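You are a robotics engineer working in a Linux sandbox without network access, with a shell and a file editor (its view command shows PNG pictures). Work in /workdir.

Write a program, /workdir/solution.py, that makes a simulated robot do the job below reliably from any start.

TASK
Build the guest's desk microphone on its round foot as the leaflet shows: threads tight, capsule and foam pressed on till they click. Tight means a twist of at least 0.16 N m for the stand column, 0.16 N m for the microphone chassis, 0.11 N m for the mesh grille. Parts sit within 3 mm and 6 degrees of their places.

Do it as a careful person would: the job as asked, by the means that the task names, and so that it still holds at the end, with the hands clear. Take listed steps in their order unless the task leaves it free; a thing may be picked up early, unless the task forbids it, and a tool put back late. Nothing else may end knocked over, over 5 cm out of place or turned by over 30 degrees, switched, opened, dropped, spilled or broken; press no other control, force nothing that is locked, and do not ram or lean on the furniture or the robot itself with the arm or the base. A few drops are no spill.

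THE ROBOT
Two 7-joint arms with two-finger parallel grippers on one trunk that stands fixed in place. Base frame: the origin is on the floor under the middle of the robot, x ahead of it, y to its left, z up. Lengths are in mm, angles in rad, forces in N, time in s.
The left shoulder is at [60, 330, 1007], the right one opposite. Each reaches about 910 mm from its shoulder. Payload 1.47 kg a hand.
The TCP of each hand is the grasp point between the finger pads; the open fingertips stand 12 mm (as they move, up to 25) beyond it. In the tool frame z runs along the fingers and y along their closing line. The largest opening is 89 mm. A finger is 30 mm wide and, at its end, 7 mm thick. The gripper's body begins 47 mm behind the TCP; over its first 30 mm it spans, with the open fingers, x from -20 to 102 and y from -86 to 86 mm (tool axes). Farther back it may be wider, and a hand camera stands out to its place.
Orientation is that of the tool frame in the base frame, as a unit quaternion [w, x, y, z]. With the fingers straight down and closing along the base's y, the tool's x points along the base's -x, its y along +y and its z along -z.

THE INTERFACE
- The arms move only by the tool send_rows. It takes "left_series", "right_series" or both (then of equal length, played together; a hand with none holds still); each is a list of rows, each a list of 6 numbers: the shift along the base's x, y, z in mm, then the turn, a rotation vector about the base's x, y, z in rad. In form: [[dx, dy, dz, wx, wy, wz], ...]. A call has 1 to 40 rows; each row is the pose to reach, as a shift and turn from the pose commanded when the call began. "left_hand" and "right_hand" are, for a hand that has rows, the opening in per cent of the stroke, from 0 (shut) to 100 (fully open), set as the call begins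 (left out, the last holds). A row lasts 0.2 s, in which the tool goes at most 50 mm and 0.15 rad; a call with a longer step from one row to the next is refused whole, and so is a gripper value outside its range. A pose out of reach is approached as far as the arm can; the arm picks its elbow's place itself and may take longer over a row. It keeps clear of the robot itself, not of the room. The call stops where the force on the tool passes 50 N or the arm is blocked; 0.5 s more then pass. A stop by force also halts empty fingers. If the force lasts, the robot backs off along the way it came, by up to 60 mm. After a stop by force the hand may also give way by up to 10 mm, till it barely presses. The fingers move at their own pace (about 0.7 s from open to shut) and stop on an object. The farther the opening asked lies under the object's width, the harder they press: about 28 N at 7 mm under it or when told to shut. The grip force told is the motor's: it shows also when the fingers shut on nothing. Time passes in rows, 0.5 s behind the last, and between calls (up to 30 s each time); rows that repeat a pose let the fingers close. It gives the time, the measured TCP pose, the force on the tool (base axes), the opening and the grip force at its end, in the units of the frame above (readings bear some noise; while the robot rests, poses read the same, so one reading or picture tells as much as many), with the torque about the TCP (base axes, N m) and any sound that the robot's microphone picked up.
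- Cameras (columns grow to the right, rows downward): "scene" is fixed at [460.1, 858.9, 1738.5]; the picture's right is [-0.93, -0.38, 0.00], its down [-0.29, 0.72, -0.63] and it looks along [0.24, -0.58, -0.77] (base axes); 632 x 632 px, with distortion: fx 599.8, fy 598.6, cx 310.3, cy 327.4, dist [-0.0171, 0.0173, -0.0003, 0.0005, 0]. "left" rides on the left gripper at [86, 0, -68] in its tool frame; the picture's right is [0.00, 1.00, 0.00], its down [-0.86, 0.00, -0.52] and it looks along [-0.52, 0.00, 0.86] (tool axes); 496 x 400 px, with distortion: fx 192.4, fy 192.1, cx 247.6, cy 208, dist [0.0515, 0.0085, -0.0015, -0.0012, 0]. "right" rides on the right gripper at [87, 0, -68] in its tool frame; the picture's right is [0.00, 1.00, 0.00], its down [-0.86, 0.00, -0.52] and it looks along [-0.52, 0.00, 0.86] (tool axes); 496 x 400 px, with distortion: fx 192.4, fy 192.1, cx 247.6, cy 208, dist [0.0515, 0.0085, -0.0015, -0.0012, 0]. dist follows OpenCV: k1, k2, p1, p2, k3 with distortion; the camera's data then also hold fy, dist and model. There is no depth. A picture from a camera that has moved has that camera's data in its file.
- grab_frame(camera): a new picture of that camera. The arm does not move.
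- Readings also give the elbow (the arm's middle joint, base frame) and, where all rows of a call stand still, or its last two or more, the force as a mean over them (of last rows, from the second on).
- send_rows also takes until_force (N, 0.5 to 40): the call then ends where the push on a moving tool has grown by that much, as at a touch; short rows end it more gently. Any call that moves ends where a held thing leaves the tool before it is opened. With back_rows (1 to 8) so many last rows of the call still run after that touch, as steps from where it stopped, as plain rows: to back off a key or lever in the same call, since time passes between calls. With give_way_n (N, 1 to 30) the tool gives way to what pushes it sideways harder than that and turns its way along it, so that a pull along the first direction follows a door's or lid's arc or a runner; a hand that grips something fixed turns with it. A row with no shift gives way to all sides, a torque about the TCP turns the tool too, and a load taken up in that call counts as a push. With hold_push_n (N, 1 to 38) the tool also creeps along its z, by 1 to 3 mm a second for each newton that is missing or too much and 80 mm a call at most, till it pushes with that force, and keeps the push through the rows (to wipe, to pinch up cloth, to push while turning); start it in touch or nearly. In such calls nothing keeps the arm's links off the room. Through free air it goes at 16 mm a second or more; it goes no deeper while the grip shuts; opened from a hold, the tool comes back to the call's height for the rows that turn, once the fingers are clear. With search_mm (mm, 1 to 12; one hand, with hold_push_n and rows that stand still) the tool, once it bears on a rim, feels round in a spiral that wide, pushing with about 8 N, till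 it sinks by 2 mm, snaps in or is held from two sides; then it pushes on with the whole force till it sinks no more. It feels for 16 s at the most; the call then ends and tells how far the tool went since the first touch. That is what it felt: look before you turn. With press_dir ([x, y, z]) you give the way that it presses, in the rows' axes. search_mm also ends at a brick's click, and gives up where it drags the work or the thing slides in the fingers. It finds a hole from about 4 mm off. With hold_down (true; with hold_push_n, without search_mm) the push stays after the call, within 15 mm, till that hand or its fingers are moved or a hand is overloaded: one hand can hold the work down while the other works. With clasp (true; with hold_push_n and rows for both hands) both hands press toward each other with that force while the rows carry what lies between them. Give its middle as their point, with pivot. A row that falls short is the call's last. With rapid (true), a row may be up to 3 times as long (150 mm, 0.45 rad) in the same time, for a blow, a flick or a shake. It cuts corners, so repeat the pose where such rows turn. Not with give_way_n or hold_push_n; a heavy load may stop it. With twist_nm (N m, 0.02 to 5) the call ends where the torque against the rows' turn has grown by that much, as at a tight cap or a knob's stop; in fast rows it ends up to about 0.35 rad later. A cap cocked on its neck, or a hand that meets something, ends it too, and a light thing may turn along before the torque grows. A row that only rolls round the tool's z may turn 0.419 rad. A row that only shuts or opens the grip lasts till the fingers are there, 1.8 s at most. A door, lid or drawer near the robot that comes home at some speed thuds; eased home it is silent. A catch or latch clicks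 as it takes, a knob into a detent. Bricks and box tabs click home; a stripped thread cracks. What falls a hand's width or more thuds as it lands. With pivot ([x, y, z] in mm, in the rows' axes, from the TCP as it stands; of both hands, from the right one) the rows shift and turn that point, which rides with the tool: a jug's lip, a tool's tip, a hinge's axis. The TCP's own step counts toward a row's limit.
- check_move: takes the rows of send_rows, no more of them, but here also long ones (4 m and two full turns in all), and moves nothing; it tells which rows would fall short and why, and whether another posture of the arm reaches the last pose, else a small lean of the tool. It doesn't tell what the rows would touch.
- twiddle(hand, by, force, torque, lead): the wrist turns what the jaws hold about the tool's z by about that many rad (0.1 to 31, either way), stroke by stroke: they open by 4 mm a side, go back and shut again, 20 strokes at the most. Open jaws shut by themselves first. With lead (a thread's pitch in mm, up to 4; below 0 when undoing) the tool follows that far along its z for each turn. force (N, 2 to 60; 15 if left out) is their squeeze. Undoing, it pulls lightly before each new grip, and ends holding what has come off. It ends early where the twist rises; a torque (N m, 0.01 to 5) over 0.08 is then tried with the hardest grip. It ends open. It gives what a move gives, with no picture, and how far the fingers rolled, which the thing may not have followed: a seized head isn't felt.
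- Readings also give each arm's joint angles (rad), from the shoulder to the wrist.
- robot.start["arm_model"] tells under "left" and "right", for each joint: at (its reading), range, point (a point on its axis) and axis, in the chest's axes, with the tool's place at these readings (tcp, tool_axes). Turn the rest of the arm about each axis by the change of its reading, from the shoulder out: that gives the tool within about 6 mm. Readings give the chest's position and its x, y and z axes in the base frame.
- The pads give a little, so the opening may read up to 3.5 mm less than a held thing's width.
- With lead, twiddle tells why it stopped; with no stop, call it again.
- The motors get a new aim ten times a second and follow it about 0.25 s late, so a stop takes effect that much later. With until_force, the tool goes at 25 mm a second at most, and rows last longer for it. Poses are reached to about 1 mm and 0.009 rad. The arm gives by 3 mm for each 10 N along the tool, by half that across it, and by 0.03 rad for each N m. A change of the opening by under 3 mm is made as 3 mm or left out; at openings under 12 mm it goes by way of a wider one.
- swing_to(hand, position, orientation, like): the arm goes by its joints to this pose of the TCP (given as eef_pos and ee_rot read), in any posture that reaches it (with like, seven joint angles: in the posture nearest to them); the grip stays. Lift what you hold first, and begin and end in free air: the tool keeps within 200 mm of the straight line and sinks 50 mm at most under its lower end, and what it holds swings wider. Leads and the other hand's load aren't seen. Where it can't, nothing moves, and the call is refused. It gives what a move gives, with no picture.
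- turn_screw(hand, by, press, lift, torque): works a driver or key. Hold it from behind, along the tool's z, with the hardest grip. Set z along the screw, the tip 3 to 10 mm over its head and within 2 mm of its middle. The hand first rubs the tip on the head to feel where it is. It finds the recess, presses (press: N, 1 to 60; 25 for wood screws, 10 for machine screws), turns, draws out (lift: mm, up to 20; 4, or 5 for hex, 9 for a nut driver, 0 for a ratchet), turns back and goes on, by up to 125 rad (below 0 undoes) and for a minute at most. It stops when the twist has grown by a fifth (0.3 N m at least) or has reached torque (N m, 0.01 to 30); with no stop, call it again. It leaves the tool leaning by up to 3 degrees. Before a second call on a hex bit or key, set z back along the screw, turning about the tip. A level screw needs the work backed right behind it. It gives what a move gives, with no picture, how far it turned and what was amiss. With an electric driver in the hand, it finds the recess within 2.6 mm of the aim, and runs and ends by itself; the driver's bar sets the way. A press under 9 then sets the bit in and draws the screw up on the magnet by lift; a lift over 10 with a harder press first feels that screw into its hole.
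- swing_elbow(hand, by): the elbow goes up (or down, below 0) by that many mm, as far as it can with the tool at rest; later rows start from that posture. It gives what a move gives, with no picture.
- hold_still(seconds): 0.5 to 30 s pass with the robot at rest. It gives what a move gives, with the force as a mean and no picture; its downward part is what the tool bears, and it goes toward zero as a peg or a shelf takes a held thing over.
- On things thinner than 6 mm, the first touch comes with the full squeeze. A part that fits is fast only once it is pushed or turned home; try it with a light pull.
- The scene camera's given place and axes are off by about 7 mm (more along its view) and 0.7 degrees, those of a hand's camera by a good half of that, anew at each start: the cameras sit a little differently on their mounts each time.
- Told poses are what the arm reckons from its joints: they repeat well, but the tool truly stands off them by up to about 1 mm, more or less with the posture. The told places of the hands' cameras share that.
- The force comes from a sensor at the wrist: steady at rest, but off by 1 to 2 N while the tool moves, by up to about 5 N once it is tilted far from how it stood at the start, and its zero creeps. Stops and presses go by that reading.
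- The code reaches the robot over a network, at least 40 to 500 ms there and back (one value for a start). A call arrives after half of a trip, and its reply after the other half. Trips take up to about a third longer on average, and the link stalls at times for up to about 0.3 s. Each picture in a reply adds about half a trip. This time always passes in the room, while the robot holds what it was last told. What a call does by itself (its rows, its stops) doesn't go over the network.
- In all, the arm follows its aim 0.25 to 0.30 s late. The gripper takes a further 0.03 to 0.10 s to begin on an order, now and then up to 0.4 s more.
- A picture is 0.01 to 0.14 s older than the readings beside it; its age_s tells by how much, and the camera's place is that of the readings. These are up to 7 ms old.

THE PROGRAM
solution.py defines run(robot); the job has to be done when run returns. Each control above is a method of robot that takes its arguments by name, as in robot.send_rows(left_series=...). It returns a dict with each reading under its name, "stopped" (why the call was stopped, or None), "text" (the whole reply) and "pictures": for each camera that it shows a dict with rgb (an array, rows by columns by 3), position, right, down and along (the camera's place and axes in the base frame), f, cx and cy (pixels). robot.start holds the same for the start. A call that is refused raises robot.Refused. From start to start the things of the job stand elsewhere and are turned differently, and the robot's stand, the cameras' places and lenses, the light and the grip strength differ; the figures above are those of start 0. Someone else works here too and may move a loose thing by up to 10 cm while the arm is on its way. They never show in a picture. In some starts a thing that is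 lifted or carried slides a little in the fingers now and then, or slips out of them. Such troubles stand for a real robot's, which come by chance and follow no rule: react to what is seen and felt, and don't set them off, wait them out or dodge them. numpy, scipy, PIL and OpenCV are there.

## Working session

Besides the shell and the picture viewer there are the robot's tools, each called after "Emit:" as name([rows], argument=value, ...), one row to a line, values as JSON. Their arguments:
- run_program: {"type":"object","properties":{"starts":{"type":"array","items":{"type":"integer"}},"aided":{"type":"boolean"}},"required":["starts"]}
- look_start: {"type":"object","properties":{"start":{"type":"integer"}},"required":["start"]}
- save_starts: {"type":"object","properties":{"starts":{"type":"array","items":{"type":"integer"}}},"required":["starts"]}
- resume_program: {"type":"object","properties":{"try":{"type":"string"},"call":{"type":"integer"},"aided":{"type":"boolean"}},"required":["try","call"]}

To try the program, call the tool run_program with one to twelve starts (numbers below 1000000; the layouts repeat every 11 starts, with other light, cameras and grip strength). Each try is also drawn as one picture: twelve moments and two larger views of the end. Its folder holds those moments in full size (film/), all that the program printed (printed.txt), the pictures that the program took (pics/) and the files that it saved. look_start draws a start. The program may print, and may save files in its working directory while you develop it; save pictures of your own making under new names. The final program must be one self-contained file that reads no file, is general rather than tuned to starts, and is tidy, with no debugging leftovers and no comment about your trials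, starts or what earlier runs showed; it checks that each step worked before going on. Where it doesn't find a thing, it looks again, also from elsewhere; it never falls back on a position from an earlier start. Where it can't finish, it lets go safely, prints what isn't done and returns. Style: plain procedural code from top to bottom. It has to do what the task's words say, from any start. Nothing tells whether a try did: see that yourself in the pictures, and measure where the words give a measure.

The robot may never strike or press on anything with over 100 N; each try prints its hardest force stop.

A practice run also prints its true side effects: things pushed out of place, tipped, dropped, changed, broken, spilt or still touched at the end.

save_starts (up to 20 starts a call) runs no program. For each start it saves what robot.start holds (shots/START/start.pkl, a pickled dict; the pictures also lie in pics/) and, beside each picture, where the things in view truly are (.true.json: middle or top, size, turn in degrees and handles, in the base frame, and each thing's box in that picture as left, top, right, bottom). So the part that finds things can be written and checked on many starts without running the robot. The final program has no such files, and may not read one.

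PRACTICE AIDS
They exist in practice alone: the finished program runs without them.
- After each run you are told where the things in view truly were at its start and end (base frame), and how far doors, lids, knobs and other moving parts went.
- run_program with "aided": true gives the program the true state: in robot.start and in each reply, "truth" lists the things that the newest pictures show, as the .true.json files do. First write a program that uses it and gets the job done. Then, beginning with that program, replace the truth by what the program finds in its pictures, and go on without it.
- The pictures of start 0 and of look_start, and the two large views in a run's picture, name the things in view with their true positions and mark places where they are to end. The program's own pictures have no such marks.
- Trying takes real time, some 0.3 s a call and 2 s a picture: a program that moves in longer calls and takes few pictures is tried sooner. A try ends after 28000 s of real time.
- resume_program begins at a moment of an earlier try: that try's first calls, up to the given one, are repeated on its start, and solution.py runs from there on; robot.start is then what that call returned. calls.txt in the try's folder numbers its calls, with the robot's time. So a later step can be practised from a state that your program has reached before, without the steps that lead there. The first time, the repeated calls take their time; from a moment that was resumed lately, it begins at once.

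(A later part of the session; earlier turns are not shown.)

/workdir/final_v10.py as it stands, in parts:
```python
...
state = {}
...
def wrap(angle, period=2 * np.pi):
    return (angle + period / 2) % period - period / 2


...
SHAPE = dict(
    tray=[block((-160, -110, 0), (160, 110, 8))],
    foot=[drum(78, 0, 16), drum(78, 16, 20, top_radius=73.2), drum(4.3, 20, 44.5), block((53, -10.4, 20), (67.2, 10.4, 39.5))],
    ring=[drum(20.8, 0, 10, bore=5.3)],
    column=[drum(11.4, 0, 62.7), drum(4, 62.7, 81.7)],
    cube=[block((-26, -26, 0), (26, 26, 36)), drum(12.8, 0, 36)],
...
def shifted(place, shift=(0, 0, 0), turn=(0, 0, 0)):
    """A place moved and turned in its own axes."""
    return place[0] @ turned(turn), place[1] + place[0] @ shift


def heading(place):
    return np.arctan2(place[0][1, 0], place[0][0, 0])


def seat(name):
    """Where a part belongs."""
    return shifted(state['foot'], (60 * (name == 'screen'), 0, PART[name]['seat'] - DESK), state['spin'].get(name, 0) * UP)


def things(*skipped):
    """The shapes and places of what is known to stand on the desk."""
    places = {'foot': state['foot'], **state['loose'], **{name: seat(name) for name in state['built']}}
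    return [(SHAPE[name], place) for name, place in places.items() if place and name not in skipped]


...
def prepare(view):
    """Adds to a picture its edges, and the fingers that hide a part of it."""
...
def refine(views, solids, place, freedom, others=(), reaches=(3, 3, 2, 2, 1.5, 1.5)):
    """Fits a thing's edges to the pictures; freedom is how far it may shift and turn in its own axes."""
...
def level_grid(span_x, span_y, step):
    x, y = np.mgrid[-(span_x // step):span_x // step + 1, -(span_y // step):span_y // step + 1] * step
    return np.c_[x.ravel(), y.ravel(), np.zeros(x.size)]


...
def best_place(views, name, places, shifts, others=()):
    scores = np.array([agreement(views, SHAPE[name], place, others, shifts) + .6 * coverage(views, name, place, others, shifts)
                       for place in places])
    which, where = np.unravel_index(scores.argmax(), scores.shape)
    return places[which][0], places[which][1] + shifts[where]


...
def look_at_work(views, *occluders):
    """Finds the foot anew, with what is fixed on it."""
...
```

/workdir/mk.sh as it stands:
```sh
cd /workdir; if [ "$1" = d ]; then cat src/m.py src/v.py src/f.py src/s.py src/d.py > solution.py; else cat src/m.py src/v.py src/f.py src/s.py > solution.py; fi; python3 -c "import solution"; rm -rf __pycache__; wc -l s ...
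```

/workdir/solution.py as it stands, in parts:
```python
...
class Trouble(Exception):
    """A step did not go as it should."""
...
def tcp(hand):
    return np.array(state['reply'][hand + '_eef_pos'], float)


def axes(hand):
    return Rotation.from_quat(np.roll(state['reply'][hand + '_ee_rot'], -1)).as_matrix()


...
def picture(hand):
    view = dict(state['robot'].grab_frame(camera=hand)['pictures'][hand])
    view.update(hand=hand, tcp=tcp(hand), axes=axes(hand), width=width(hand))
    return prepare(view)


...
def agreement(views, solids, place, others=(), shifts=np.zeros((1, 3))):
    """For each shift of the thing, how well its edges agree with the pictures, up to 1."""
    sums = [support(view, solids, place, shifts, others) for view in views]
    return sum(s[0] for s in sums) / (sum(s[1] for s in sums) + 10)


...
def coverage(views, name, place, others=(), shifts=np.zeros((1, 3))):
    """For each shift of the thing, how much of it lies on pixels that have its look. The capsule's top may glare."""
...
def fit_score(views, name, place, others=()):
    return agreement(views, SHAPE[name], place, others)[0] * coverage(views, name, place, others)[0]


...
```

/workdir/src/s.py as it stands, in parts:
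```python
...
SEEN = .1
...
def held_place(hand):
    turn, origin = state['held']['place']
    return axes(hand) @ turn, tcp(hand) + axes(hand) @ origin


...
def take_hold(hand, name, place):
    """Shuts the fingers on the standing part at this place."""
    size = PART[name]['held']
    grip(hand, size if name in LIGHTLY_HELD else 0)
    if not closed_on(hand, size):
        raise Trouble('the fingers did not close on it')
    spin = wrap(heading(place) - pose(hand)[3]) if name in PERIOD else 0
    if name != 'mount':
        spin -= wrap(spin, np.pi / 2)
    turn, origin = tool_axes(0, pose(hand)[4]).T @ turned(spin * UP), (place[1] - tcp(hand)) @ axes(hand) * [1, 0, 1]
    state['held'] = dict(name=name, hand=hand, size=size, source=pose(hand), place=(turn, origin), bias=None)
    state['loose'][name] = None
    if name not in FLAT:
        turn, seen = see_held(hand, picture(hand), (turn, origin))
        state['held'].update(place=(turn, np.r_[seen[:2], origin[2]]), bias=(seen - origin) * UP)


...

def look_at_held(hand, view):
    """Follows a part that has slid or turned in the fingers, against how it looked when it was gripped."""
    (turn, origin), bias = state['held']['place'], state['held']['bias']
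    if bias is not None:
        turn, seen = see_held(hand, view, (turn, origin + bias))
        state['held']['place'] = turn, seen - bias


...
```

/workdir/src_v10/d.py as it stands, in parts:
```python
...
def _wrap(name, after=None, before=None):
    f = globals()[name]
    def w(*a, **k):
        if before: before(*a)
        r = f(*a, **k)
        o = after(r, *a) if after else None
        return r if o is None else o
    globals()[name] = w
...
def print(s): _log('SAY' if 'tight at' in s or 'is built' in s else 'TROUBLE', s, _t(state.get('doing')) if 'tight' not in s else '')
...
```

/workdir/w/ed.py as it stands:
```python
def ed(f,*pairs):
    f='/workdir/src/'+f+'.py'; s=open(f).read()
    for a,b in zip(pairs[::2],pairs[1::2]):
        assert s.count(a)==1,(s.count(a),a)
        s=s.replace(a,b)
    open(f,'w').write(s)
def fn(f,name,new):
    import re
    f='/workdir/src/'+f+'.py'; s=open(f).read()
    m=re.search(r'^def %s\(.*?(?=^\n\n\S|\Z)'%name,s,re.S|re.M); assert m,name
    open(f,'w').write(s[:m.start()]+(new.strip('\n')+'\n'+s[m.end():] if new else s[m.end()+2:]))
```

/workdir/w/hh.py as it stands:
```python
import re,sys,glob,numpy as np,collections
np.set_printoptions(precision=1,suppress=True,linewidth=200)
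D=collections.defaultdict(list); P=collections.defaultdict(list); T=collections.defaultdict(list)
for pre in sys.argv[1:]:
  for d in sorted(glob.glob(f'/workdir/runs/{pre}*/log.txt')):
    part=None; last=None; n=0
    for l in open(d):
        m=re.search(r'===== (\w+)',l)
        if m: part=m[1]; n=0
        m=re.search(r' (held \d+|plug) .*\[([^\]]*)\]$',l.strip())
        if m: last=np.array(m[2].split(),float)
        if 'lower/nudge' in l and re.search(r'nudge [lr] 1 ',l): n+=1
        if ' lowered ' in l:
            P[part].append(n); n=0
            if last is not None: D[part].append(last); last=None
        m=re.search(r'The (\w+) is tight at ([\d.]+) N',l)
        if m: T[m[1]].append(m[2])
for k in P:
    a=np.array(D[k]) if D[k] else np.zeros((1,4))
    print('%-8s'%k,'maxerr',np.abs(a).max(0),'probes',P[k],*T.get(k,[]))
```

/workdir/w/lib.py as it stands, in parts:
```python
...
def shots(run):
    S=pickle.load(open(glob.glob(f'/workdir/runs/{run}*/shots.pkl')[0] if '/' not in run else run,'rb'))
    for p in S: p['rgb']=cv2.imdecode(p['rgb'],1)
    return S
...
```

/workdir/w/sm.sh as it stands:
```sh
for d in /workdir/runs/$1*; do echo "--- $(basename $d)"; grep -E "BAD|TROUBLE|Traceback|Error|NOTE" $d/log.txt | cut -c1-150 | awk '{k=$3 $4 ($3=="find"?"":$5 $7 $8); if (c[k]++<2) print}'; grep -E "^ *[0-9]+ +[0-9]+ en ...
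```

View /workdir/w/m107.png

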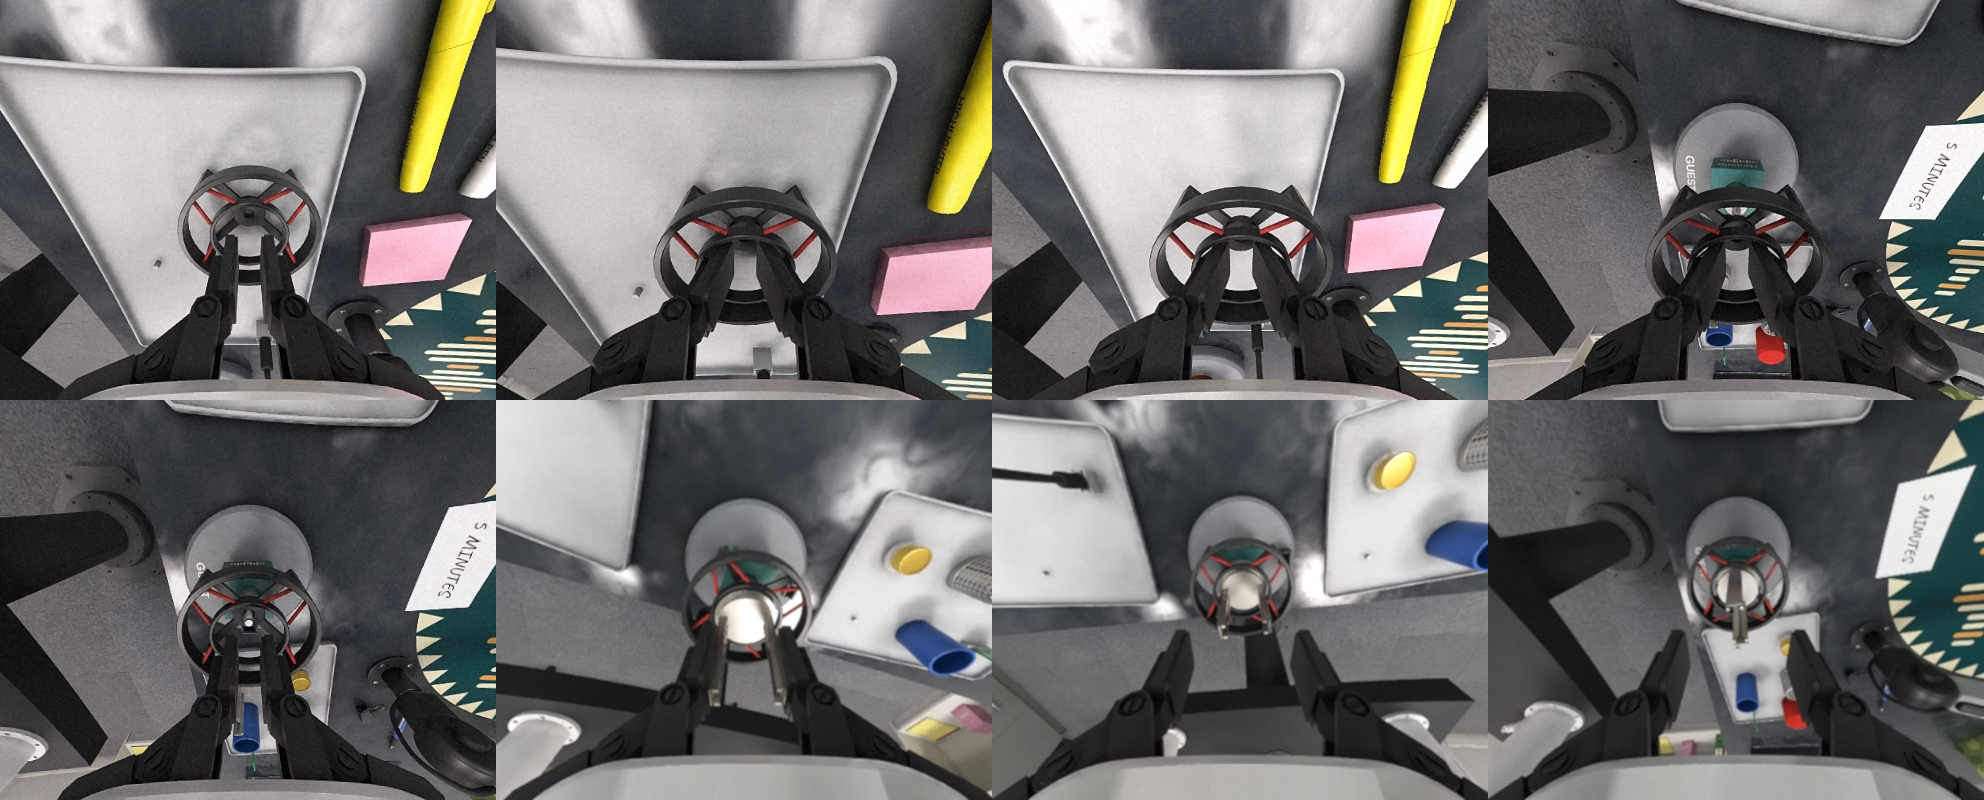

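```bash
cd /workdir && cat > w/y107.py <<'E'
import sys,json,pickle,numpy as np
sys.path.insert(0,'/workdir')
from PIL import Image
import final_v10 as S
np.set_printoptions(precision=2,suppress=True,linewidth=200)
SH=pickle.load(open('runs/045_start107/shots.pkl','rb'))
def load(name,ref):
    j=json.load(open(f'runs/044_start107/pics/{name}.json'))
    v=dict(j,rgb=np.array(Image.open(f'runs/044_start107/pics/{name}.png').convert('RGB')),hand=name.split('_')[1],width=ref['width'])
    v['position']=np.array(v['position'])
    C=np.array([v['right'],v['down'],v['along']]).T; C0=np.array([ref['right'],ref['down'],ref['along']]).T
    v['axes']=C@C0.T@ref['axes']; v['tcp']=v['position']+C@C0.T@(ref['tcp']-ref['position'])
    return S.prepare(v)
for k in range(33,48): print(k,SH[k]['tag'],SH[k]['hand'],SH[k]['tcp'],SH[k]['width'])
def fit(views,pl,others=()):
    pls=[S.shifted(pl,turn=a*S.UP) for a in np.arange(-.2,.21,.02)]
    p=S.best_place(views,'mount',pls,np.vstack([S.level_grid(3,3,1)+z*S.UP for z in range(-3,4)]),others)
    for _ in range(2): p=S.refine(views,S.SHAPE['mount'],p,[2,2,2,0,0,.1],others)
    return p
for name,k in ('183_left',35),('185_left',36),('189_left',37),('191_left',38),('194_left',39),('201_left',40),('311_right',45),('313_right',46):
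    ref=SH[k]; S.state.clear(); S.state.update(pickle.loads(pickle.dumps(ref['state'])))
    v=load(name,ref); yaw=np.degrees(np.arctan2(v['axes'][0,1],-v['axes'][1,1]))
    if k<37: pl=S.state['loose']['mount']; o=S.things('mount')
    elif k<40: pl=(v['axes']@S.state['held']['place'][0],v['tcp']+v['axes']@S.state['held']['place'][1]); o=S.things()
    else:
        S.look_at_work([v],(S.SHAPE['mount'],S.seat('mount'))); pl=S.seat('mount'); o=S.things('mount')+[(S.SHAPE['chassis'],S.seat('chassis'))]*(k>40)
    p=fit([v],pl,o)
    c=S.refine([v],S.SHAPE['cube'],S.seat('cube'),[1,1,1,0,0,.1],[(S.SHAPE['mount'],p)]+S.things('cube','mount'))
    print(name,'hand yaw %.1f'%yaw,'mount',p[1],'%.1f'%np.degrees(S.heading(p)),'foot %.1f'%np.degrees(S.heading(S.state['foot'])),S.state['foot'][1],'cube %.1f'%np.degrees(S.heading(c)))
E
python3 w/y107.py; rm -rf __pycache__
```

```text
33 bring_over left [579.4  46.2 922.4] 52.1
34 look_at_seat left [578.4  47.1 898.7] 76.0
35 approach left [641.1 403.9 858.3] 14.5
36 approach left [679.8 402.  833.1] 14.5
37 take_hold left [679.5 401.2 801.5] 35.9
38 pick_up left [678.7 400.8 850.4] 35.9
39 bring_over left [578.9  46.7 925.6] 35.9
40 look_at_seat left [578.9  46.6 919.8] 13.7
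41 approach right [ 557.5 -136.4  889.4] 61.5
42 approach right [ 557.3 -136.   880.5] 61.5
43 take_hold right [ 557.  -137.7  829.7] 39.3
44 bring_over right [579.3  46.9 975.1] 39.3
45 look_at_seat right [579.2  48.5 978.9] 61.9
46 look_at_seat right [580.4  47.9 984.5] 62.4
47 approach right [ 580.2 -334.8  855.1] 50.4
183_left hand yaw 84.7 mount [680.04 400.99 753.33] 84.7 foot -91.1 [578.9   46.79 750.  ] cube -87.7
185_left hand yaw 84.7 mount [679.6  401.14 753.88] 84.5 foot -91.1 [578.9   46.79 750.  ] cube -91.1
189_left hand yaw 84.6 mount [679.79 400.94 753.81] 84.9 foot -91.1 [578.9   46.79 750.  ] cube -91.1
191_left hand yaw 84.6 mount [679.41 400.81 802.74] 84.0 foot -91.1 [578.9   46.79 750.  ] cube -91.1
194_left hand yaw 93.5 mount [577.06  48.32 877.93] 94.4 foot -91.1 [578.9   46.79 750.  ] cube -89.5
201_left hand yaw 88.3 mount [576.92  49.49 841.33] -91.6 foot -91.0 [576.8   48.58 750.  ] cube -89.9
311_right hand yaw -6.1 mount [577.96  50.23 840.63] -94.3 foot -90.7 [577.91  49.74 750.  ] cube -93.3
313_right hand yaw 83.6 mount [578.01  50.22 840.62] -94.6 foot -90.8 [578.24  49.59 750.  ] cube -92.5
```

```bash
cd /workdir && cat > w/spin.py <<'E'
import sys,glob,pickle,numpy as np,re
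sys.path.insert(0,'/workdir')
import final_v10 as S
np.set_printoptions(precision=1,suppress=True,linewidth=200)
for name in 'mount','cube':
    A=[];B=[];C=[];D=[]
    for d in sorted(glob.glob('runs/0[34]*/shots.pkl')):
        try: SH=pickle.load(open(d,'rb'))
        except Exception: continue
        sh=[s for s in SH if s['state'].get('held') and s['state']['held']['name']==name and name in s['truth']]
        t=[s for s in sh if s['tag']=='take_hold']; o=[s for s in sh if s['tag']=='bring_over']
        if not t or not o or o[-1]['call']<t[-1]['call']: continue
        t,o=t[-1],o[-1]
        pl=(o['axes']@t['state']['held']['place'][0],)
        e=np.degrees(S.wrap(S.heading(pl)-np.radians(o['truth'][name]['yaw']),np.pi/2))
        log=open(d.replace('shots.pkl','log.txt')).read()
        seg=log.split('===== '+name)[-1].split('=====')[0]
        h=re.findall(r' held \d+ .*\[([^\]]*)\]\n',seg); s=re.findall(r' seated \d+ \[([^\]]*)\] <\w+ \S+ \S+ \S+ y(-?\d+)',seg)
        A.append(e); B.append(float(h[-1].split()[3]) if h else np.nan); C.append(float(s[-1][0].split()[1]) if s else np.nan)
        if abs(e)>2: print(name,d,e,B[-1])
    print(name,len(A),'no correction: mean %.2f sd %.2f max %.1f'%(np.mean(A),np.std(A),np.abs(A).max()),' with: mean %.2f sd %.2f max %.1f'%(np.nanmean(B),np.nanstd(B),np.nanmax(np.abs(B))),' seat measure mean %.2f sd %.2f'%(np.nanmean(C),np.nanstd(C)))
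    X=np.array(C)+np.array(B)-np.array(A); print('  seat measure had there been no correction',np.nanmean(X).round(2),np.nanstd(X).round(2),np.sort(X))
    print('  seat measure',np.sort(C))
E
python3 w/spin.py; rm -rf __pycache__; cat w/mkr.py
```

```text
mount 54 no correction: mean -0.20 sd 0.69 max 1.9  with: mean -0.24 sd 1.20 max 2.8  seat measure mean 3.27 sd 1.06
  seat measure had there been no correction 3.23 0.65 [1.7 2.2 2.3 2.4 2.5 2.7 2.7 2.7 2.7 2.7 2.8 2.8 2.8 2.8 2.9 2.9 2.9 2.9 2.9 2.9 3.  3.  3.1 3.1 3.1 3.1 3.1 3.2 3.2 3.2 3.2 3.2 3.2 3.3 3.3 3.3 3.4 3.5 3.5 3.5 3.6 3.6 3.6 3.6 3.7 3.7 3.8 3.9 4.3
 4.3 4.3 4.4 4.7 5.5]
  seat measure [0.2 1.5 1.6 1.9 2.  2.  2.1 2.3 2.3 2.3 2.4 2.5 2.5 2.5 2.5 2.6 2.6 2.8 2.8 2.8 2.8 2.9 2.9 3.  3.2 3.2 3.3 3.3 3.4 3.5 3.6 3.6 3.7 3.7 3.7 3.8 3.8 3.8 3.8 3.8 3.9 3.9 3.9 3.9 3.9 4.3 4.3 4.3 4.4
 5.1 5.3 5.4 5.5 5.6]
cube 54 no correction: mean -0.01 sd 0.34 max 0.7  with: mean -0.06 sd 0.71 max 1.4  seat measure mean -0.07 sd 0.73
  seat measure had there been no correction -0.11 0.43 [-0.9 -0.7 -0.7 -0.7 -0.6 -0.6 -0.5 -0.5 -0.5 -0.5 -0.4 -0.4 -0.4 -0.4 -0.3 -0.3 -0.3 -0.3 -0.3 -0.3 -0.3 -0.2 -0.2 -0.2 -0.2 -0.2 -0.1 -0.1 -0.1 -0.1 -0.1 -0.1 -0.  -0.  -0.   0.   0.   0.   0.
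  0.   0.1  0.1  0.1  0.1  0.1  0.1  0.2  0.2  0.2  0.2  0.2  0.3  0.7  2.2]
  seat measure [-1.6 -1.6 -1.5 -1.3 -1.3 -1.2 -1.2 -1.  -0.9 -0.8 -0.7 -0.6 -0.5 -0.4 -0.4 -0.4 -0.3 -0.3 -0.3 -0.2 -0.2 -0.2 -0.1 -0.1 -0.1 -0.   0.  -0.  -0.   0.1  0.1  0.2  0.2  0.2  0.2  0.3  0.3  0.3  0.4
  0.4  0.4  0.4  0.5  0.5  0.5  0.6  0.8  0.8  0.8  0.8  1.   1.   1.3  1.5]
import sys,pickle,base64,re
run,part=sys.argv[1:3]
log=open(f'/workdir/runs/{run}/log.txt').read()
call=int(re.search(r'^ *(\d+) +\d+ ===== '+part,log,re.M)[1])
st=pickle.load(open(f'/workdir/runs/{run}/snap.pkl','rb'))[call]
src=''.join(open(f'/workdir/src/{f}.py').read() for f in 'mvfsd')
src+='\nimport base64\nST=pickle.loads(base64.b64decode(%r))\nFROM=%r\n'%(base64.b64encode(pickle.dumps(st)),part)
import os
src+='LOST=%r\n'%bool(os.environ.get('LOST'))
src+='''
def rest():
    working = PART[FROM]['hand']
    for name, part in list(PART.items())[list(PART).index(FROM):]:
        if part['hand'] != working:
            withdraw(working); working = part['hand']
        fit(name)
    withdraw(working)
def build():
    state.update(ST)
    if LOST: state['loose'][FROM] = None
    rest()
'''
if len(sys.argv)>3: src+=open(sys.argv[3]).read()
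open('/workdir/solution.py','w').write(src); print('call',call)
```

```bash
cd /workdir && sed -i "s/for name in 'mount','cube':/for name in ('chassis',):/" w/spin.py && python3 w/spin.py | head -12 | cut -c1-200; rm -rf __pycache__; cat w/ed.py; grep -n "spin" src/s.py
```

```text
chassis 53 no correction: mean -0.03 sd 0.60 max 1.4  with: mean -1.45 sd 3.74 max 10.1  seat measure mean 1.49 sd 3.67
  seat measure had there been no correction 0.07 1.62 [-3.7 -3.2 -2.4 -2.1 -1.8 -1.7 -1.4 -1.4 -1.3 -1.2 -1.2 -1.1 -0.9 -0.9 -0.8 -0.8 -0.8 -0.7 -0.7 -0.7 -0.6 -0.6 -0.5 -0.5 -0.4 -0.4 -0.2 -0.  -0.  
  1.   1.   1.5  1.6  1.7  2.   2.1  2.1  2.1  2.2  2.7  3.2  3.6  4. ]
  seat measure [-5.1 -4.9 -4.1 -3.7 -3.3 -3.  -2.7 -2.5 -2.5 -2.4 -2.3 -2.  -2.  -1.8 -1.5 -1.4 -1.1 -0.7 -0.6 -0.6 -0.2  0.2  0.3  1.1  1.8  2.   2.   2.   2.1  2.2  2.3  2.3  2.4  2.7  2.8  3.   3.7
  4.1  4.2  4.2  5.4  5.5  5.7  5.7  5.9  6.1  6.7  7.   7.9  9.1  9.2]
def ed(f,*pairs):
    f='/workdir/src/'+f+'.py'; s=open(f).read()
    for a,b in zip(pairs[::2],pairs[1::2]):
        assert s.count(a)==1,(s.count(a),a)
        s=s.replace(a,b)
    open(f,'w').write(s)
def fn(f,name,new):
    import re
    f='/workdir/src/'+f+'.py'; s=open(f).read()
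    m=re.search(r'^def %s\(.*?(?=^\n\n\S|\Z)'%name,s,re.S|re.M); assert m,name
    open(f,'w').write(s[:m.start()]+(new.strip('\n')+'\n'+s[m.end():] if new else s[m.end()+2:]))
185:                spin = wrap(heading(place) - heading(expected), PERIOD[name]) if name in PERIOD else 0
186:                return hold + np.r_[place[1] - expected[1] + (place[0] - expected[0])[:, 2] * part['grip'], spin, 0]
218:    spin = wrap(heading(place) - pose(hand)[3]) if name in PERIOD else 0
220:        spin -= wrap(spin, np.pi / 2)
221:    turn, origin = tool_axes(0, pose(hand)[4]).T @ turned(spin * UP), (place[1] - tcp(hand)) @ axes(hand) * [1, 0, 1]
234:    shifts, spins = slides @ axes(hand).T, (0, -.05, .05, -.1, .1) if name in ('cube', 'mount', 'chassis') else [0]
235:    places = [shifted(place, turn=spin * UP) for spin in spins]
237:                       - np.abs(slides) @ [.02, 0, .004] - .2 * abs(spin) for p, spin in zip(places, spins)])
241:                          [*freedom, 0, 0, .03 * any(spins)], others, (2, 1.5, 1.5))
333:        places = [shifted((state['foot'][0], state['foot'][1] + shift), turn=spin * UP) for spin in np.r_[0, -.8:.81:.05]]
498:    spins = np.arange(-.75, .76, .05) if name in ('cube', 'mount') else np.arange(-1.55, 1.56, .1) if name == 'chassis' else [0]
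499:    places = [shifted(seat(name), turn=spin * UP) for spin in spins]
501:    place = refine(views, SHAPE[name], place, [.5, .5, 2, 0, 0, .05 * any(spins)], others)
507:    spin = wrap(heading(place) - heading(seat(name)) - LEAD.get(name, 0)) if name in ('cube', 'mount') else 0
508:    return place[1][2] < PART[name]['seat'] + 9 and abs(spin) < .055
546:        state['spin']['chassis'] = state['spin']['board'] = wrap(heading(place) - heading(state['foot']), np.pi)
756:                 spin={}, clicked=False, mount={hand: np.zeros(6) for hand in SIDE}, white={hand: np.ones(3) for hand in SIDE})
```

```bash
cd /workdir && python3 - <<'E'
import sys; sys.path.insert(0,'w')
from ed import *
fn('s','see_held','''
def see_held(hand, view, bias):
    """Where the picture shows the held part, in the tool's axes."""
    name, (turn, origin), others = state['held']['name'], held_place(hand), things()
    expected, across = (turn, origin + axes(hand) @ bias), name != 'foam'
    slides = level_grid(4 * across, 14, .5)[:, [0, 2, 1]]
    shifts = slides @ axes(hand).T
    scores = (agreement([view], SHAPE[name], expected, others, shifts) + .3 * coverage([view], name, expected, others, shifts)
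              - np.abs(slides) @ [.02, 0, .004])
    freedom = np.abs(turn.T @ axes(hand)) @ [.3 * across, .2 * (name == 'mount'), 3]
    place = refine([view], SHAPE[name], (turn, expected[1] + shifts[scores.argmax()]), [*freedom, 0, 0, 0], others, (2, 1.5, 1.5))
    if np.linalg.norm(place[1] - expected[1]) > 12 or fit_score([view], name, place, others) < SEEN / 2:
        raise Trouble('it does not sit well in the fingers')
    return (place[1] - tcp(hand)) @ axes(hand)
''')
fn('s','look_at_held','''
def look_at_held(hand, view):
    """Follows a part that has slid in the fingers, against how it looked when it was gripped."""
    turn, bias = state['held']['place'][0], state['held']['bias']
    if bias is not None:
        state['held']['place'] = turn, see_held(hand, view, bias) - bias
''')
ed('s',"turn, seen = see_held(hand, picture(hand), (turn, origin))","seen = see_held(hand, picture(hand), np.zeros(3))",
   "abs(spin) < .055","abs(spin) < .04")
E
rm -rf w/__pycache__; sh mk.sh d; awk 'length>130' solution.py | head -3 | cut -c1-60; diff <(cat src_v10/s.py) src/s.py
cat >> solution.py <<'E'

_pp = placing_pose
SKEW = dict(cube=-.09, mount=-.07)
def placing_pose(hand, level):
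    g = _pp(hand, level); g[3] += SKEW.get(state['held']['name'], 0); return g
_wrap('look_at_seat', None, lambda h, n: SKEW.pop(n, 0))
E
```

```text
1534 solution.py
def _log(*a): LOG.append('%4d %5.0f ' % (NC[0], state['reply
    return '<%s %d %d z%d y%d t%d>' % (n, t['centre'][0] - f
    return np.r_[c - t['centre'], np.degrees(wrap(heading(pl
225c225
<         turn, seen = see_held(hand, picture(hand), (turn, origin))
---
>         seen = see_held(hand, picture(hand), np.zeros(3))
229,232c229,232
< def see_held(hand, view, expected):
<     """The place of the held part in the tool's axes, as the picture shows it."""
<     name, place, others = state['held']['name'], (axes(hand) @ expected[0], tcp(hand) + axes(hand) @ expected[1]), things()
<     across = name not in ('board', 'foam')
---
> def see_held(hand, view, bias):
>     """Where the picture shows the held part, in the tool's axes."""
>     name, (turn, origin), others = state['held']['name'], held_place(hand), things()
>     expected, across = (turn, origin + axes(hand) @ bias), name != 'foam'
234,242c234,239
<     shifts, spins = slides @ axes(hand).T, (0, -.05, .05, -.1, .1) if name in ('cube', 'mount', 'chassis') else [0]
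<     places = [shifted(place, turn=spin * UP) for spin in spins]
<     scores = np.array([agreement([view], SHAPE[name], p, others, shifts) + .3 * coverage([view], name, p, others, shifts)
<                        - np.abs(slides) @ [.02, 0, .004] - .2 * abs(spin) for p, spin in zip(places, spins)])
<     which, where = np.unravel_index(scores.argmax(), scores.shape)
<     freedom = np.abs(expected[0].T) @ [.3 * across, .2 * (name == 'mount'), 3]
<     turn, origin = refine([view], SHAPE[name], (places[which][0], place[1] + shifts[where]),
<                           [*freedom, 0, 0, .03 * any(spins)], others, (2, 1.5, 1.5))
<     if np.linalg.norm(origin - place[1]) > 12 or fit_score([view], name, (turn, origin), others) < SEEN / 2:
---
>     shifts = slides @ axes(hand).T
>     scores = (agreement([view], SHAPE[name], expected, others, shifts) + .3 * coverage([view], name, expected, others, shifts)
>               - np.abs(slides) @ [.02, 0, .004])
>     freedom = np.abs(turn.T @ axes(hand)) @ [.3 * across, .2 * (name == 'mount'), 3]
>     place = refine([view], SHAPE[name], (turn, expected[1] + shifts[scores.argmax()]), [*freedom, 0, 0, 0], others, (2, 1.5, 1.5))
>     if np.linalg.norm(place[1] - expected[1]) > 12 or fit_score([view], name, place, others) < SEEN / 2:
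244c241
<     return axes(hand).T @ turn, (origin - tcp(hand)) @ axes(hand)
---
>     return (place[1] - tcp(hand)) @ axes(hand)
248,249c245,246
<     """Follows a part that has slid or turned in the fingers, against how it looked when it was gripped."""
<     (turn, origin), bias = state['held']['place'], state['held']['bias']
---
>     """Follows a part that has slid in the fingers, against how it looked when it was gripped."""
>     turn, bias = state['held']['place'][0], state['held']['bias']
251,252c248
<         turn, seen = see_held(hand, view, (turn, origin + bias))
<         state['held']['place'] = turn, seen - bias
---
>         state['held']['place'] = turn, see_held(hand, view, bias) - bias
508c504
<     return place[1][2] < PART[name]['seat'] + 9 and abs(spin) < .055
---
>     return place[1][2] < PART[name]['seat'] + 9 and abs(spin) < .04
```

Emit:
run_program(starts=[107,111,99], aided=true)

```text
start 107: the program ran to its end; ended at 953 s after 517 calls; force stops 0; side effects: none; picture: runs/046_start107/film.png
truly, at the start (base frame, mm): damper ring middle [570.0, 240.0, 759.0], turned -95.0 degrees; logo cube middle [589.0, 449.0, 772.0], turned -95.0 degrees; shock mount middle [680.0, 400.0, 775.0], turned -95.0 degrees; preamp board middle [576.0, -337.0, 781.0], turned -85.0 degrees; body sleeve middle [565.0, -238.0, 786.0], turned -85.0 degrees; pop screen middle [684.0, 222.0, 868.0], turned -95.0 degrees; stand column middle [579.0, 344.0, 795.0], turned -95.0 degrees; microphone chassis middle [556.0, -138.0, 798.0], turned -85.0 degrees; microphone capsule middle [656.0, -129.0, 769.0], turned -85.0 degrees; mesh grille middle [665.0, -229.0, 779.0], turned -85.0 degrees; foam windscreen middle [674.0, -328.0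, 781.0], turned -85.0 degrees; stand parts tray middle [635.0, 344.0, 762.0], turned -95.0 degrees; round stand foot middle [670.0, 50.0, 772.0], turned -90.0 degrees; guest boom swivel middle [804.0, 221.0, 847.0], turned to -0.0 degrees (shut 0.0, open 40.0); microphone parts tray middle [615.0, -233.0, 758.0], turned -85.0 degrees
truly, at the end (base frame, mm): logo cube middle [665.0, 54.0, 798.0], turned -90.0 degrees; shock mount middle [666.0, 54.0, 863.0], turned -90.0 degrees; body sleeve middle [665.0, 54.0, 902.0], turned -86.0 degrees; pop screen middle [665.0, -5.0, 884.0], turned -90.0 degrees; stand column middle [665.0, 53.0, 821.0], turned -138.0 degrees; microphone chassis middle [665.0, 53.0, 894.0], turned -90.0 degrees; foam windscreen middle [665.0, 53.0, 967.0], turned -84.0 degrees; stand parts tray middle [635.0, 344.0, 762.0], turned -95.0 degrees; microphone parts tray middle [617.0, -233.0, 758.0], turned -84.0 degrees; guest fader middle [640.0, -585.0, 788.0], slid to 60.0 (shut 0.0, open 60.0); guest mute button middle [672.0, -585.0, 783.0], slid to -0.0 (shut 0.0, open 2.0); guest boom swivel middle [804.0, 221.0, 847.0], turned to -0.0 degrees (shut 0.0, open 40.0); host fader middle [640.0, -635.0, 788.0], slid to 60.0 (shut 0.0, open 60.0); guest gain knob middle [713.0, -585.0, 789.0], turned to 135.0 degrees (shut 0.0, open 270.0); round stand foot middle [665.0, 53.0, 772.0], turned -90.0 degrees; music fader middle [580.0, -685.0, 788.0], slid to 0.0 (shut 0.0, open 60.0)
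truly, parts that move: guest boom swivel turns from 0 (shut) to 40 (open) degrees: -0 at the start, -0 to -0 on the way, -0 at the end; dial turns from 0 (shut) to 355 (open) degrees: 0 at the start, 0 to 0 on the way, 0 at the end; guest fader slides from 0 (shut) to 60 (open) mm: 60 at the start, 60 to 60 on the way, 60 at the end; guest mute button slides from 0 (shut) to 2 (open) mm: -0 at the start, -0 to -0 on the way, -0 at the end; host fader slides from 0 (shut) to 60 (open) mm: 60 at the start, 60 to 60 on the way, 60 at the end; host boom swivel turns from 0 (shut) to 40 (open) degrees: -0 at the start, -0 to -0 on the way, -0 at the end; guest gain knob turns from 0 (shut) to 270 (open) degrees: 135 at the start, 135 to 135 on the way, 135 at the end; music fader slides from 0 (shut) to 60 (open) mm: 0 at the start, 0 to 0 on the way, 0 at the end

start 111: the program ran to its end; ended at 882 s after 497 calls; force stops 0; side effects: none; picture: runs/046_start111/film.png
truly, at the start (base frame, mm): damper ring middle [569.0, 247.0, 759.0], turned -92.0 degrees; logo cube middle [575.0, 457.0, 772.0], turned -92.0 degrees; shock mount middle [669.0, 414.0, 775.0], turned -92.0 degrees; preamp board middle [591.0, -312.0, 781.0], turned -91.0 degrees; body sleeve middle [591.0, -212.0, 786.0], turned -91.0 degrees; pop screen middle [683.0, 236.0, 868.0], turned -92.0 degrees; stand column middle [572.0, 352.0, 795.0], turned -92.0 degrees; microphone chassis middle [593.0, -112.0, 798.0], turned -91.0 degrees; microphone capsule middle [693.0, -114.0, 769.0], turned -91.0 degrees; mesh grille middle [691.0, -214.0, 779.0], turned -91.0 degrees; foam windscreen middle [690.0, -314.0, 781.0], turned -91.0 degrees; music fader middle [580.0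, -685.0, 788.0], slid to 0.0 (shut 0.0, open 60.0); host fader middle [640.0, -635.0, 788.0], slid to 60.0 (shut 0.0, open 60.0); guest fader middle [640.0, -585.0, 788.0], slid to 60.0 (shut 0.0, open 60.0); host mute button middle [672.0, -635.0, 783.0], slid to -0.0 (shut 0.0, open 2.0); jingle button middle [672.0, -685.0, 783.0], slid to -0.0 (shut 0.0, open 2.0)
truly, at the end (base frame, mm): logo cube middle [668.0, 55.0, 798.0], turned -90.0 degrees; shock mount middle [667.0, 55.0, 863.0], turned -90.0 degrees; body sleeve middle [667.0, 55.0, 902.0], turned -92.0 degrees; pop screen middle [667.0, -5.0, 884.0], turned -90.0 degrees; stand column middle [667.0, 55.0, 821.0], turned -135.0 degrees; microphone chassis middle [667.0, 55.0, 894.0], turned -91.0 degrees; foam windscreen middle [667.0, 55.0, 967.0], turned -87.0 degrees; stand parts tray middle [627.0, 355.0, 762.0], turned -92.0 degrees; microphone parts tray middle [643.0, -213.0, 758.0], turned -90.0 degrees; guest fader middle [640.0, -585.0, 788.0], slid to 60.0 (shut 0.0, open 60.0); guest boom swivel middle [804.0, 221.0, 847.0], turned to -0.0 degrees (shut 0.0, open 40.0); host fader middle [640.0, -635.0, 788.0], slid to 60.0 (shut 0.0, open 60.0); round stand foot middle [667.0, 55.0, 772.0], turned -90.0 degrees; binder clip middle [810.0, -240.0, 758.0], turned -70.0 degrees; memory card middle [796.0, -402.0, 751.0], turned -98.0 degrees
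truly, parts that move: music fader slides from 0 (shut) to 60 (open) mm: 0 at the start, 0 to 0 on the way, 0 at the end; host fader slides from 0 (shut) to 60 (open) mm: 60 at the start, 60 to 60 on the way, 60 at the end; guest fader slides from 0 (shut) to 60 (open) mm: 60 at the start, 60 to 60 on the way, 60 at the end; host mute button slides from 0 (shut) to 2 (open) mm: -0 at the start, -0 to -0 on the way, -0 at the end; jingle button slides from 0 (shut) to 2 (open) mm: -0 at the start, -0 to -0 on the way, -0 at the end; guest mute button slides from 0 (shut) to 2 (open) mm: -0 at the start, -0 to -0 on the way, -0 at the end; guest boom swivel turns from 0 (shut) to 40 (open) degrees: -0 at the start, -0 to -0 on the way, -0 at the end; host boom swivel turns from 0 (shut) to 40 (open) degrees: -0 at the start, -0 to -0 on the way, -0 at the end

start 99: the program ran to its end; ended at 929 s after 524 calls; force stops 0; side effects: none; picture: runs/046_start99/film.png
truly, at the start (base frame, mm): damper ring middle [583.0, 150.0, 759.0], turned -87.0 degrees; logo cube middle [572.0, 360.0, 772.0], turned -87.0 degrees; shock mount middle [669.0, 325.0, 775.0], turned -87.0 degrees; preamp board middle [580.0, -376.0, 781.0], turned -95.0 degrees; body sleeve middle [587.0, -276.0, 786.0], turned -95.0 degrees; pop screen middle [698.0, 149.0, 868.0], turned -87.0 degrees; stand column middle [577.0, 255.0, 795.0], turned -87.0 degrees; microphone chassis middle [596.0, -177.0, 798.0], turned -95.0 degrees; microphone capsule middle [695.0, -185.0, 769.0], turned -95.0 degrees; mesh grille middle [687.0, -285.0, 779.0], turned -95.0 degrees; foam windscreen middle [679.0, -384.0, 781.0], turned -95.0 degrees; microphone parts tray middle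 [637.0, -281.0, 758.0], turned -95.0 degrees; round stand foot middle [670.0, 0.0, 772.0], turned -90.0 degrees; host boom swivel middle [814.0, -187.0, 847.0], turned to -0.0 degrees (shut 0.0, open 40.0)
truly, at the end (base frame, mm): damper ring middle [667.0, 4.0, 775.0], turned -26.0 degrees; logo cube middle [665.0, 4.0, 798.0], turned -90.0 degrees; shock mount middle [666.0, 3.0, 863.0], turned -89.0 degrees; body sleeve middle [667.0, 4.0, 902.0], turned -95.0 degrees; pop screen middle [667.0, -56.0, 884.0], turned -90.0 degrees; stand column middle [666.0, 4.0, 821.0], turned -128.0 degrees; microphone chassis middle [666.0, 4.0, 894.0], turned -90.0 degrees; mesh grille middle [666.0, 4.0, 959.0], turned -111.0 degrees; foam windscreen middle [666.0, 4.0, 967.0], turned -93.0 degrees; microphone parts tray middle [638.0, -280.0, 758.0], turned -94.0 degrees; stand parts tray middle [632.0, 263.0, 762.0], turned -87.0 degrees; guest boom swivel middle [804.0, 171.0, 847.0], turned to -0.0 degrees (shut 0.0, open 40.0); host boom swivel middle [814.0, -187.0, 847.0], turned to -0.0 degrees (shut 0.0, open 40.0); dial middle [680.0, 630.0, 798.0], turned to 0.0 degrees (shut 0.0, open 355.0); binder clip middle [810.0, -290.0, 758.0], turned -70.0 degrees
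truly, parts that move: host boom swivel turns from 0 (shut) to 40 (open) degrees: -0 at the start, -0 to -0 on the way, -0 at the end; dial turns from 0 (shut) to 355 (open) degrees: 0 at the start, 0 to 0 on the way, 0 at the end; guest boom swivel turns from 0 (shut) to 40 (open) degrees: -0 at the start, -0 to -0 on the way, -0 at the end; guest fader slides from 0 (shut) to 60 (open) mm: 60 at the start, 60 to 60 on the way, 60 at the end; guest mute button slides from 0 (shut) to 2 (open) mm: -0 at the start, -0 to -0 on the way, -0 at the end; guest gain knob turns from 0 (shut) to 270 (open) degrees: 135 at the start, 135 to 135 on the way, 135 at the end
```

```bash
cd /workdir && cp final_v10.py solution.py; sh w/sm.sh 046; python3 w/hh.py 046; grep -h -E "seated .*<(cube|mount|chassis)" runs/046*/log.txt
```

```text
--- 046_start107
  21    38 find board [4, 5, 6, 7] 0.09 [ 5.  -0.4 -0.1  2.8] BAD
  21    38 find board [4, 5, 6, 7] 0.05 [195.8 -42.6  -4.1  32.8] BAD
 156   325 TROUBLE The cube: it is not seen in its seat. <cube 0 1 z780 y-96 t0>
 194   398 TROUBLE The mount: it is not seen in its seat. <mount 0 1 z842 y-91 t0>
 211   433 find chassis [46] 0.28 [ 3.4 -4.2  0.   1.7] BAD
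 517   952 end foot 665 53 z750 y-90 ring z770 column z780 y-138 cube 0 1 z780 y-90 mount 1 1 z842 y-90 chassis z850 y-90 board z876 y-90 sleeve 0 1 z870 capsule z932 grille z934 foam z940 screen 0 -58 z770 y-90 t1 cpu 153
--- 046_start111
  12    17 find screen [0, 1, 2, 3] 0.31 [-1.  -2.  -0.2 -6.5] BAD
  21    35 find board [4, 5, 6, 7] 0.07 [ 3.7  1.8 -0.   1. ] BAD
  21    35 find board [4, 5, 6, 7] 0.06 [180.1 -70.8  -4.1  31.3] BAD
 158   314 TROUBLE The cube: it is not seen in its seat. <cube 1 -1 z780 y-95 t0>
 197   383 TROUBLE The mount: it is not seen in its seat. <mount 1 0 z842 y-91 t0>
 497   882 end foot 667 55 z750 y-90 ring z770 column z780 y-135 cube 1 0 z780 y-90 mount z842 y-90 chassis z850 y-91 board 0 1 z876 y-91 sleeve z870 capsule z932 grille z934 foam z940 screen 0 -60 z770 y-90 cpu 146
--- 046_start99
  21    37 find board [4, 5, 6, 7] 0.1 [ 3.2  0.4 -0.1  3.3] BAD
  21    37 find board [4, 5, 6, 7] 0.06 [193.  -52.2  -4.1  51.5] BAD
 179   337 TROUBLE The cube: it is not seen in its seat. <cube 1 0 z780 y-95 t0>
 196   373 find mount [39, 40] 0.19 [ 48.9 -30.7  -0.8  -1.6] BAD
 220   415 TROUBLE The mount: it is not seen in its seat. <mount 0 0 z842 y-91 t0>
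 524   929 end foot 666 4 z750 y-89 ring 1 0 z770 column z780 y-128 cube -1 0 z780 y-90 mount 0 -1 z842 y-89 chassis z850 y-90 board z876 y-90 sleeve 1 0 z870 capsule z932 grille z934 foam z940 screen 1 -60 z770 y-90 cpu 179
ring     maxerr [0.4 1.3 0.8 0. ] probes [0, 0, 0]
column   maxerr [0.9 2.2 2.  0. ] probes [0, 0, 0] 0.28 0.27 0.27
cube     maxerr [1.3 0.9 0.5 0.6] probes [0, 0, 0, 0, 0, 0]
mount    maxerr [0.8 1.  2.3 0.5] probes [0, 0, 0, 0, 0, 0]
chassis  maxerr [0.9 1.2 1.3 0.6] probes [0, 0, 0] 0.35 0.36 0.34
board    maxerr [1.  0.9 3.5 0.4] probes [0, 0, 0]
sleeve   maxerr [1.  0.6 2.4 0. ] probes [0, 0, 0]
capsule  maxerr [1.3 1.  1.9 0. ] probes [0, 0, 0]
grille   maxerr [1.3 1.2 0.9 0. ] probes [0, 0, 0] 0.20 0.21 0.22
foam     maxerr [1.2 1.  1.3 0. ] probes [0, 0, 0]
screen   maxerr [1.4 1.8 0.7 0.5] probes [0, 0, 0]
 156   325 seated 33 [-0.1 -5.4 58.7] <cube 0 1 z780 y-96 t0> False
 159   330 seated 34 [ 0.1 -5.5 52.9] <cube 0 1 z780 y-96 t0> False
 172   357 seated 36 [-0.1 -0.  57.5] <cube 0 0 z780 y-90 t0> False
 194   398 seated 42 [-0.5 -0.1 46.8] <mount 0 1 z842 y-91 t0> False
 197   406 seated 43 [-0.9 -0.6 46.8] <mount 0 1 z842 y-91 t0> False
 208   426 seated 45 [-0.7  3.5 42.2] <mount -1 0 z842 y-87 t0> False
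 318   586 seated 53 [ 0.1  1.1 46.8] <chassis 0 0 z850 y-89 t0> False
 158   314 seated 33 [-1.3 -5.1 54.3] <cube 1 -1 z780 y-95 t0> False
 161   318 seated 34 [-1.1 -5.  50.6] <cube 1 -1 z780 y-95 t0> False
 172   343 seated 36 [-1.2 -0.2 56.3] <cube 1 0 z780 y-90 t0> False
 197   383 seated 43 [-0.8 -0.2 46.2] <mount 1 0 z842 y-91 t0> False
 200   391 seated 44 [-1.5 -0.5 46. ] <mount 1 0 z842 y-91 t0> False
 212   411 seated 46 [-1.1  2.9 42.5] <mount 1 -1 z842 y-87 t0> False
 293   533 seated 52 [ 0.7 -0.2 37. ] <chassis 0 0 z850 y-90 t0> False
 179   337 seated 35 [-1.1 -5.6 56.6] <cube 1 0 z780 y-95 t0> False
 182   341 seated 36 [-0.7 -5.5 50.7] <cube 1 0 z780 y-95 t0> False
 192   365 seated 38 [-0.8 -0.4 58.5] <cube 1 0 z780 y-90 t0> False
 220   415 seated 47 [-0.8 -1.  47.3] <mount 0 0 z842 y-91 t0> False
 223   422 seated 48 [-1.2 -1.4 44.3] <mount 0 0 z842 y-91 t0> False
 233   439 seated 50 [-0.8  3.3 43.5] <mount 0 -1 z842 y-87 t0> False
 312   561 seated 56 [ 1.8  1.7 34.4] <chassis 0 0 z850 y-89 t0> False
```

```bash
cd /workdir && sh mk.sh && cp solution.py final_v11.py && cp -r src src_v11 && awk 'length>130' solution.py | wc -l; python3 -m pyflakes solution.py 2>&1 | head
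```

```text
1462 solution.py
0
python3.13: No module named pyflakes
```

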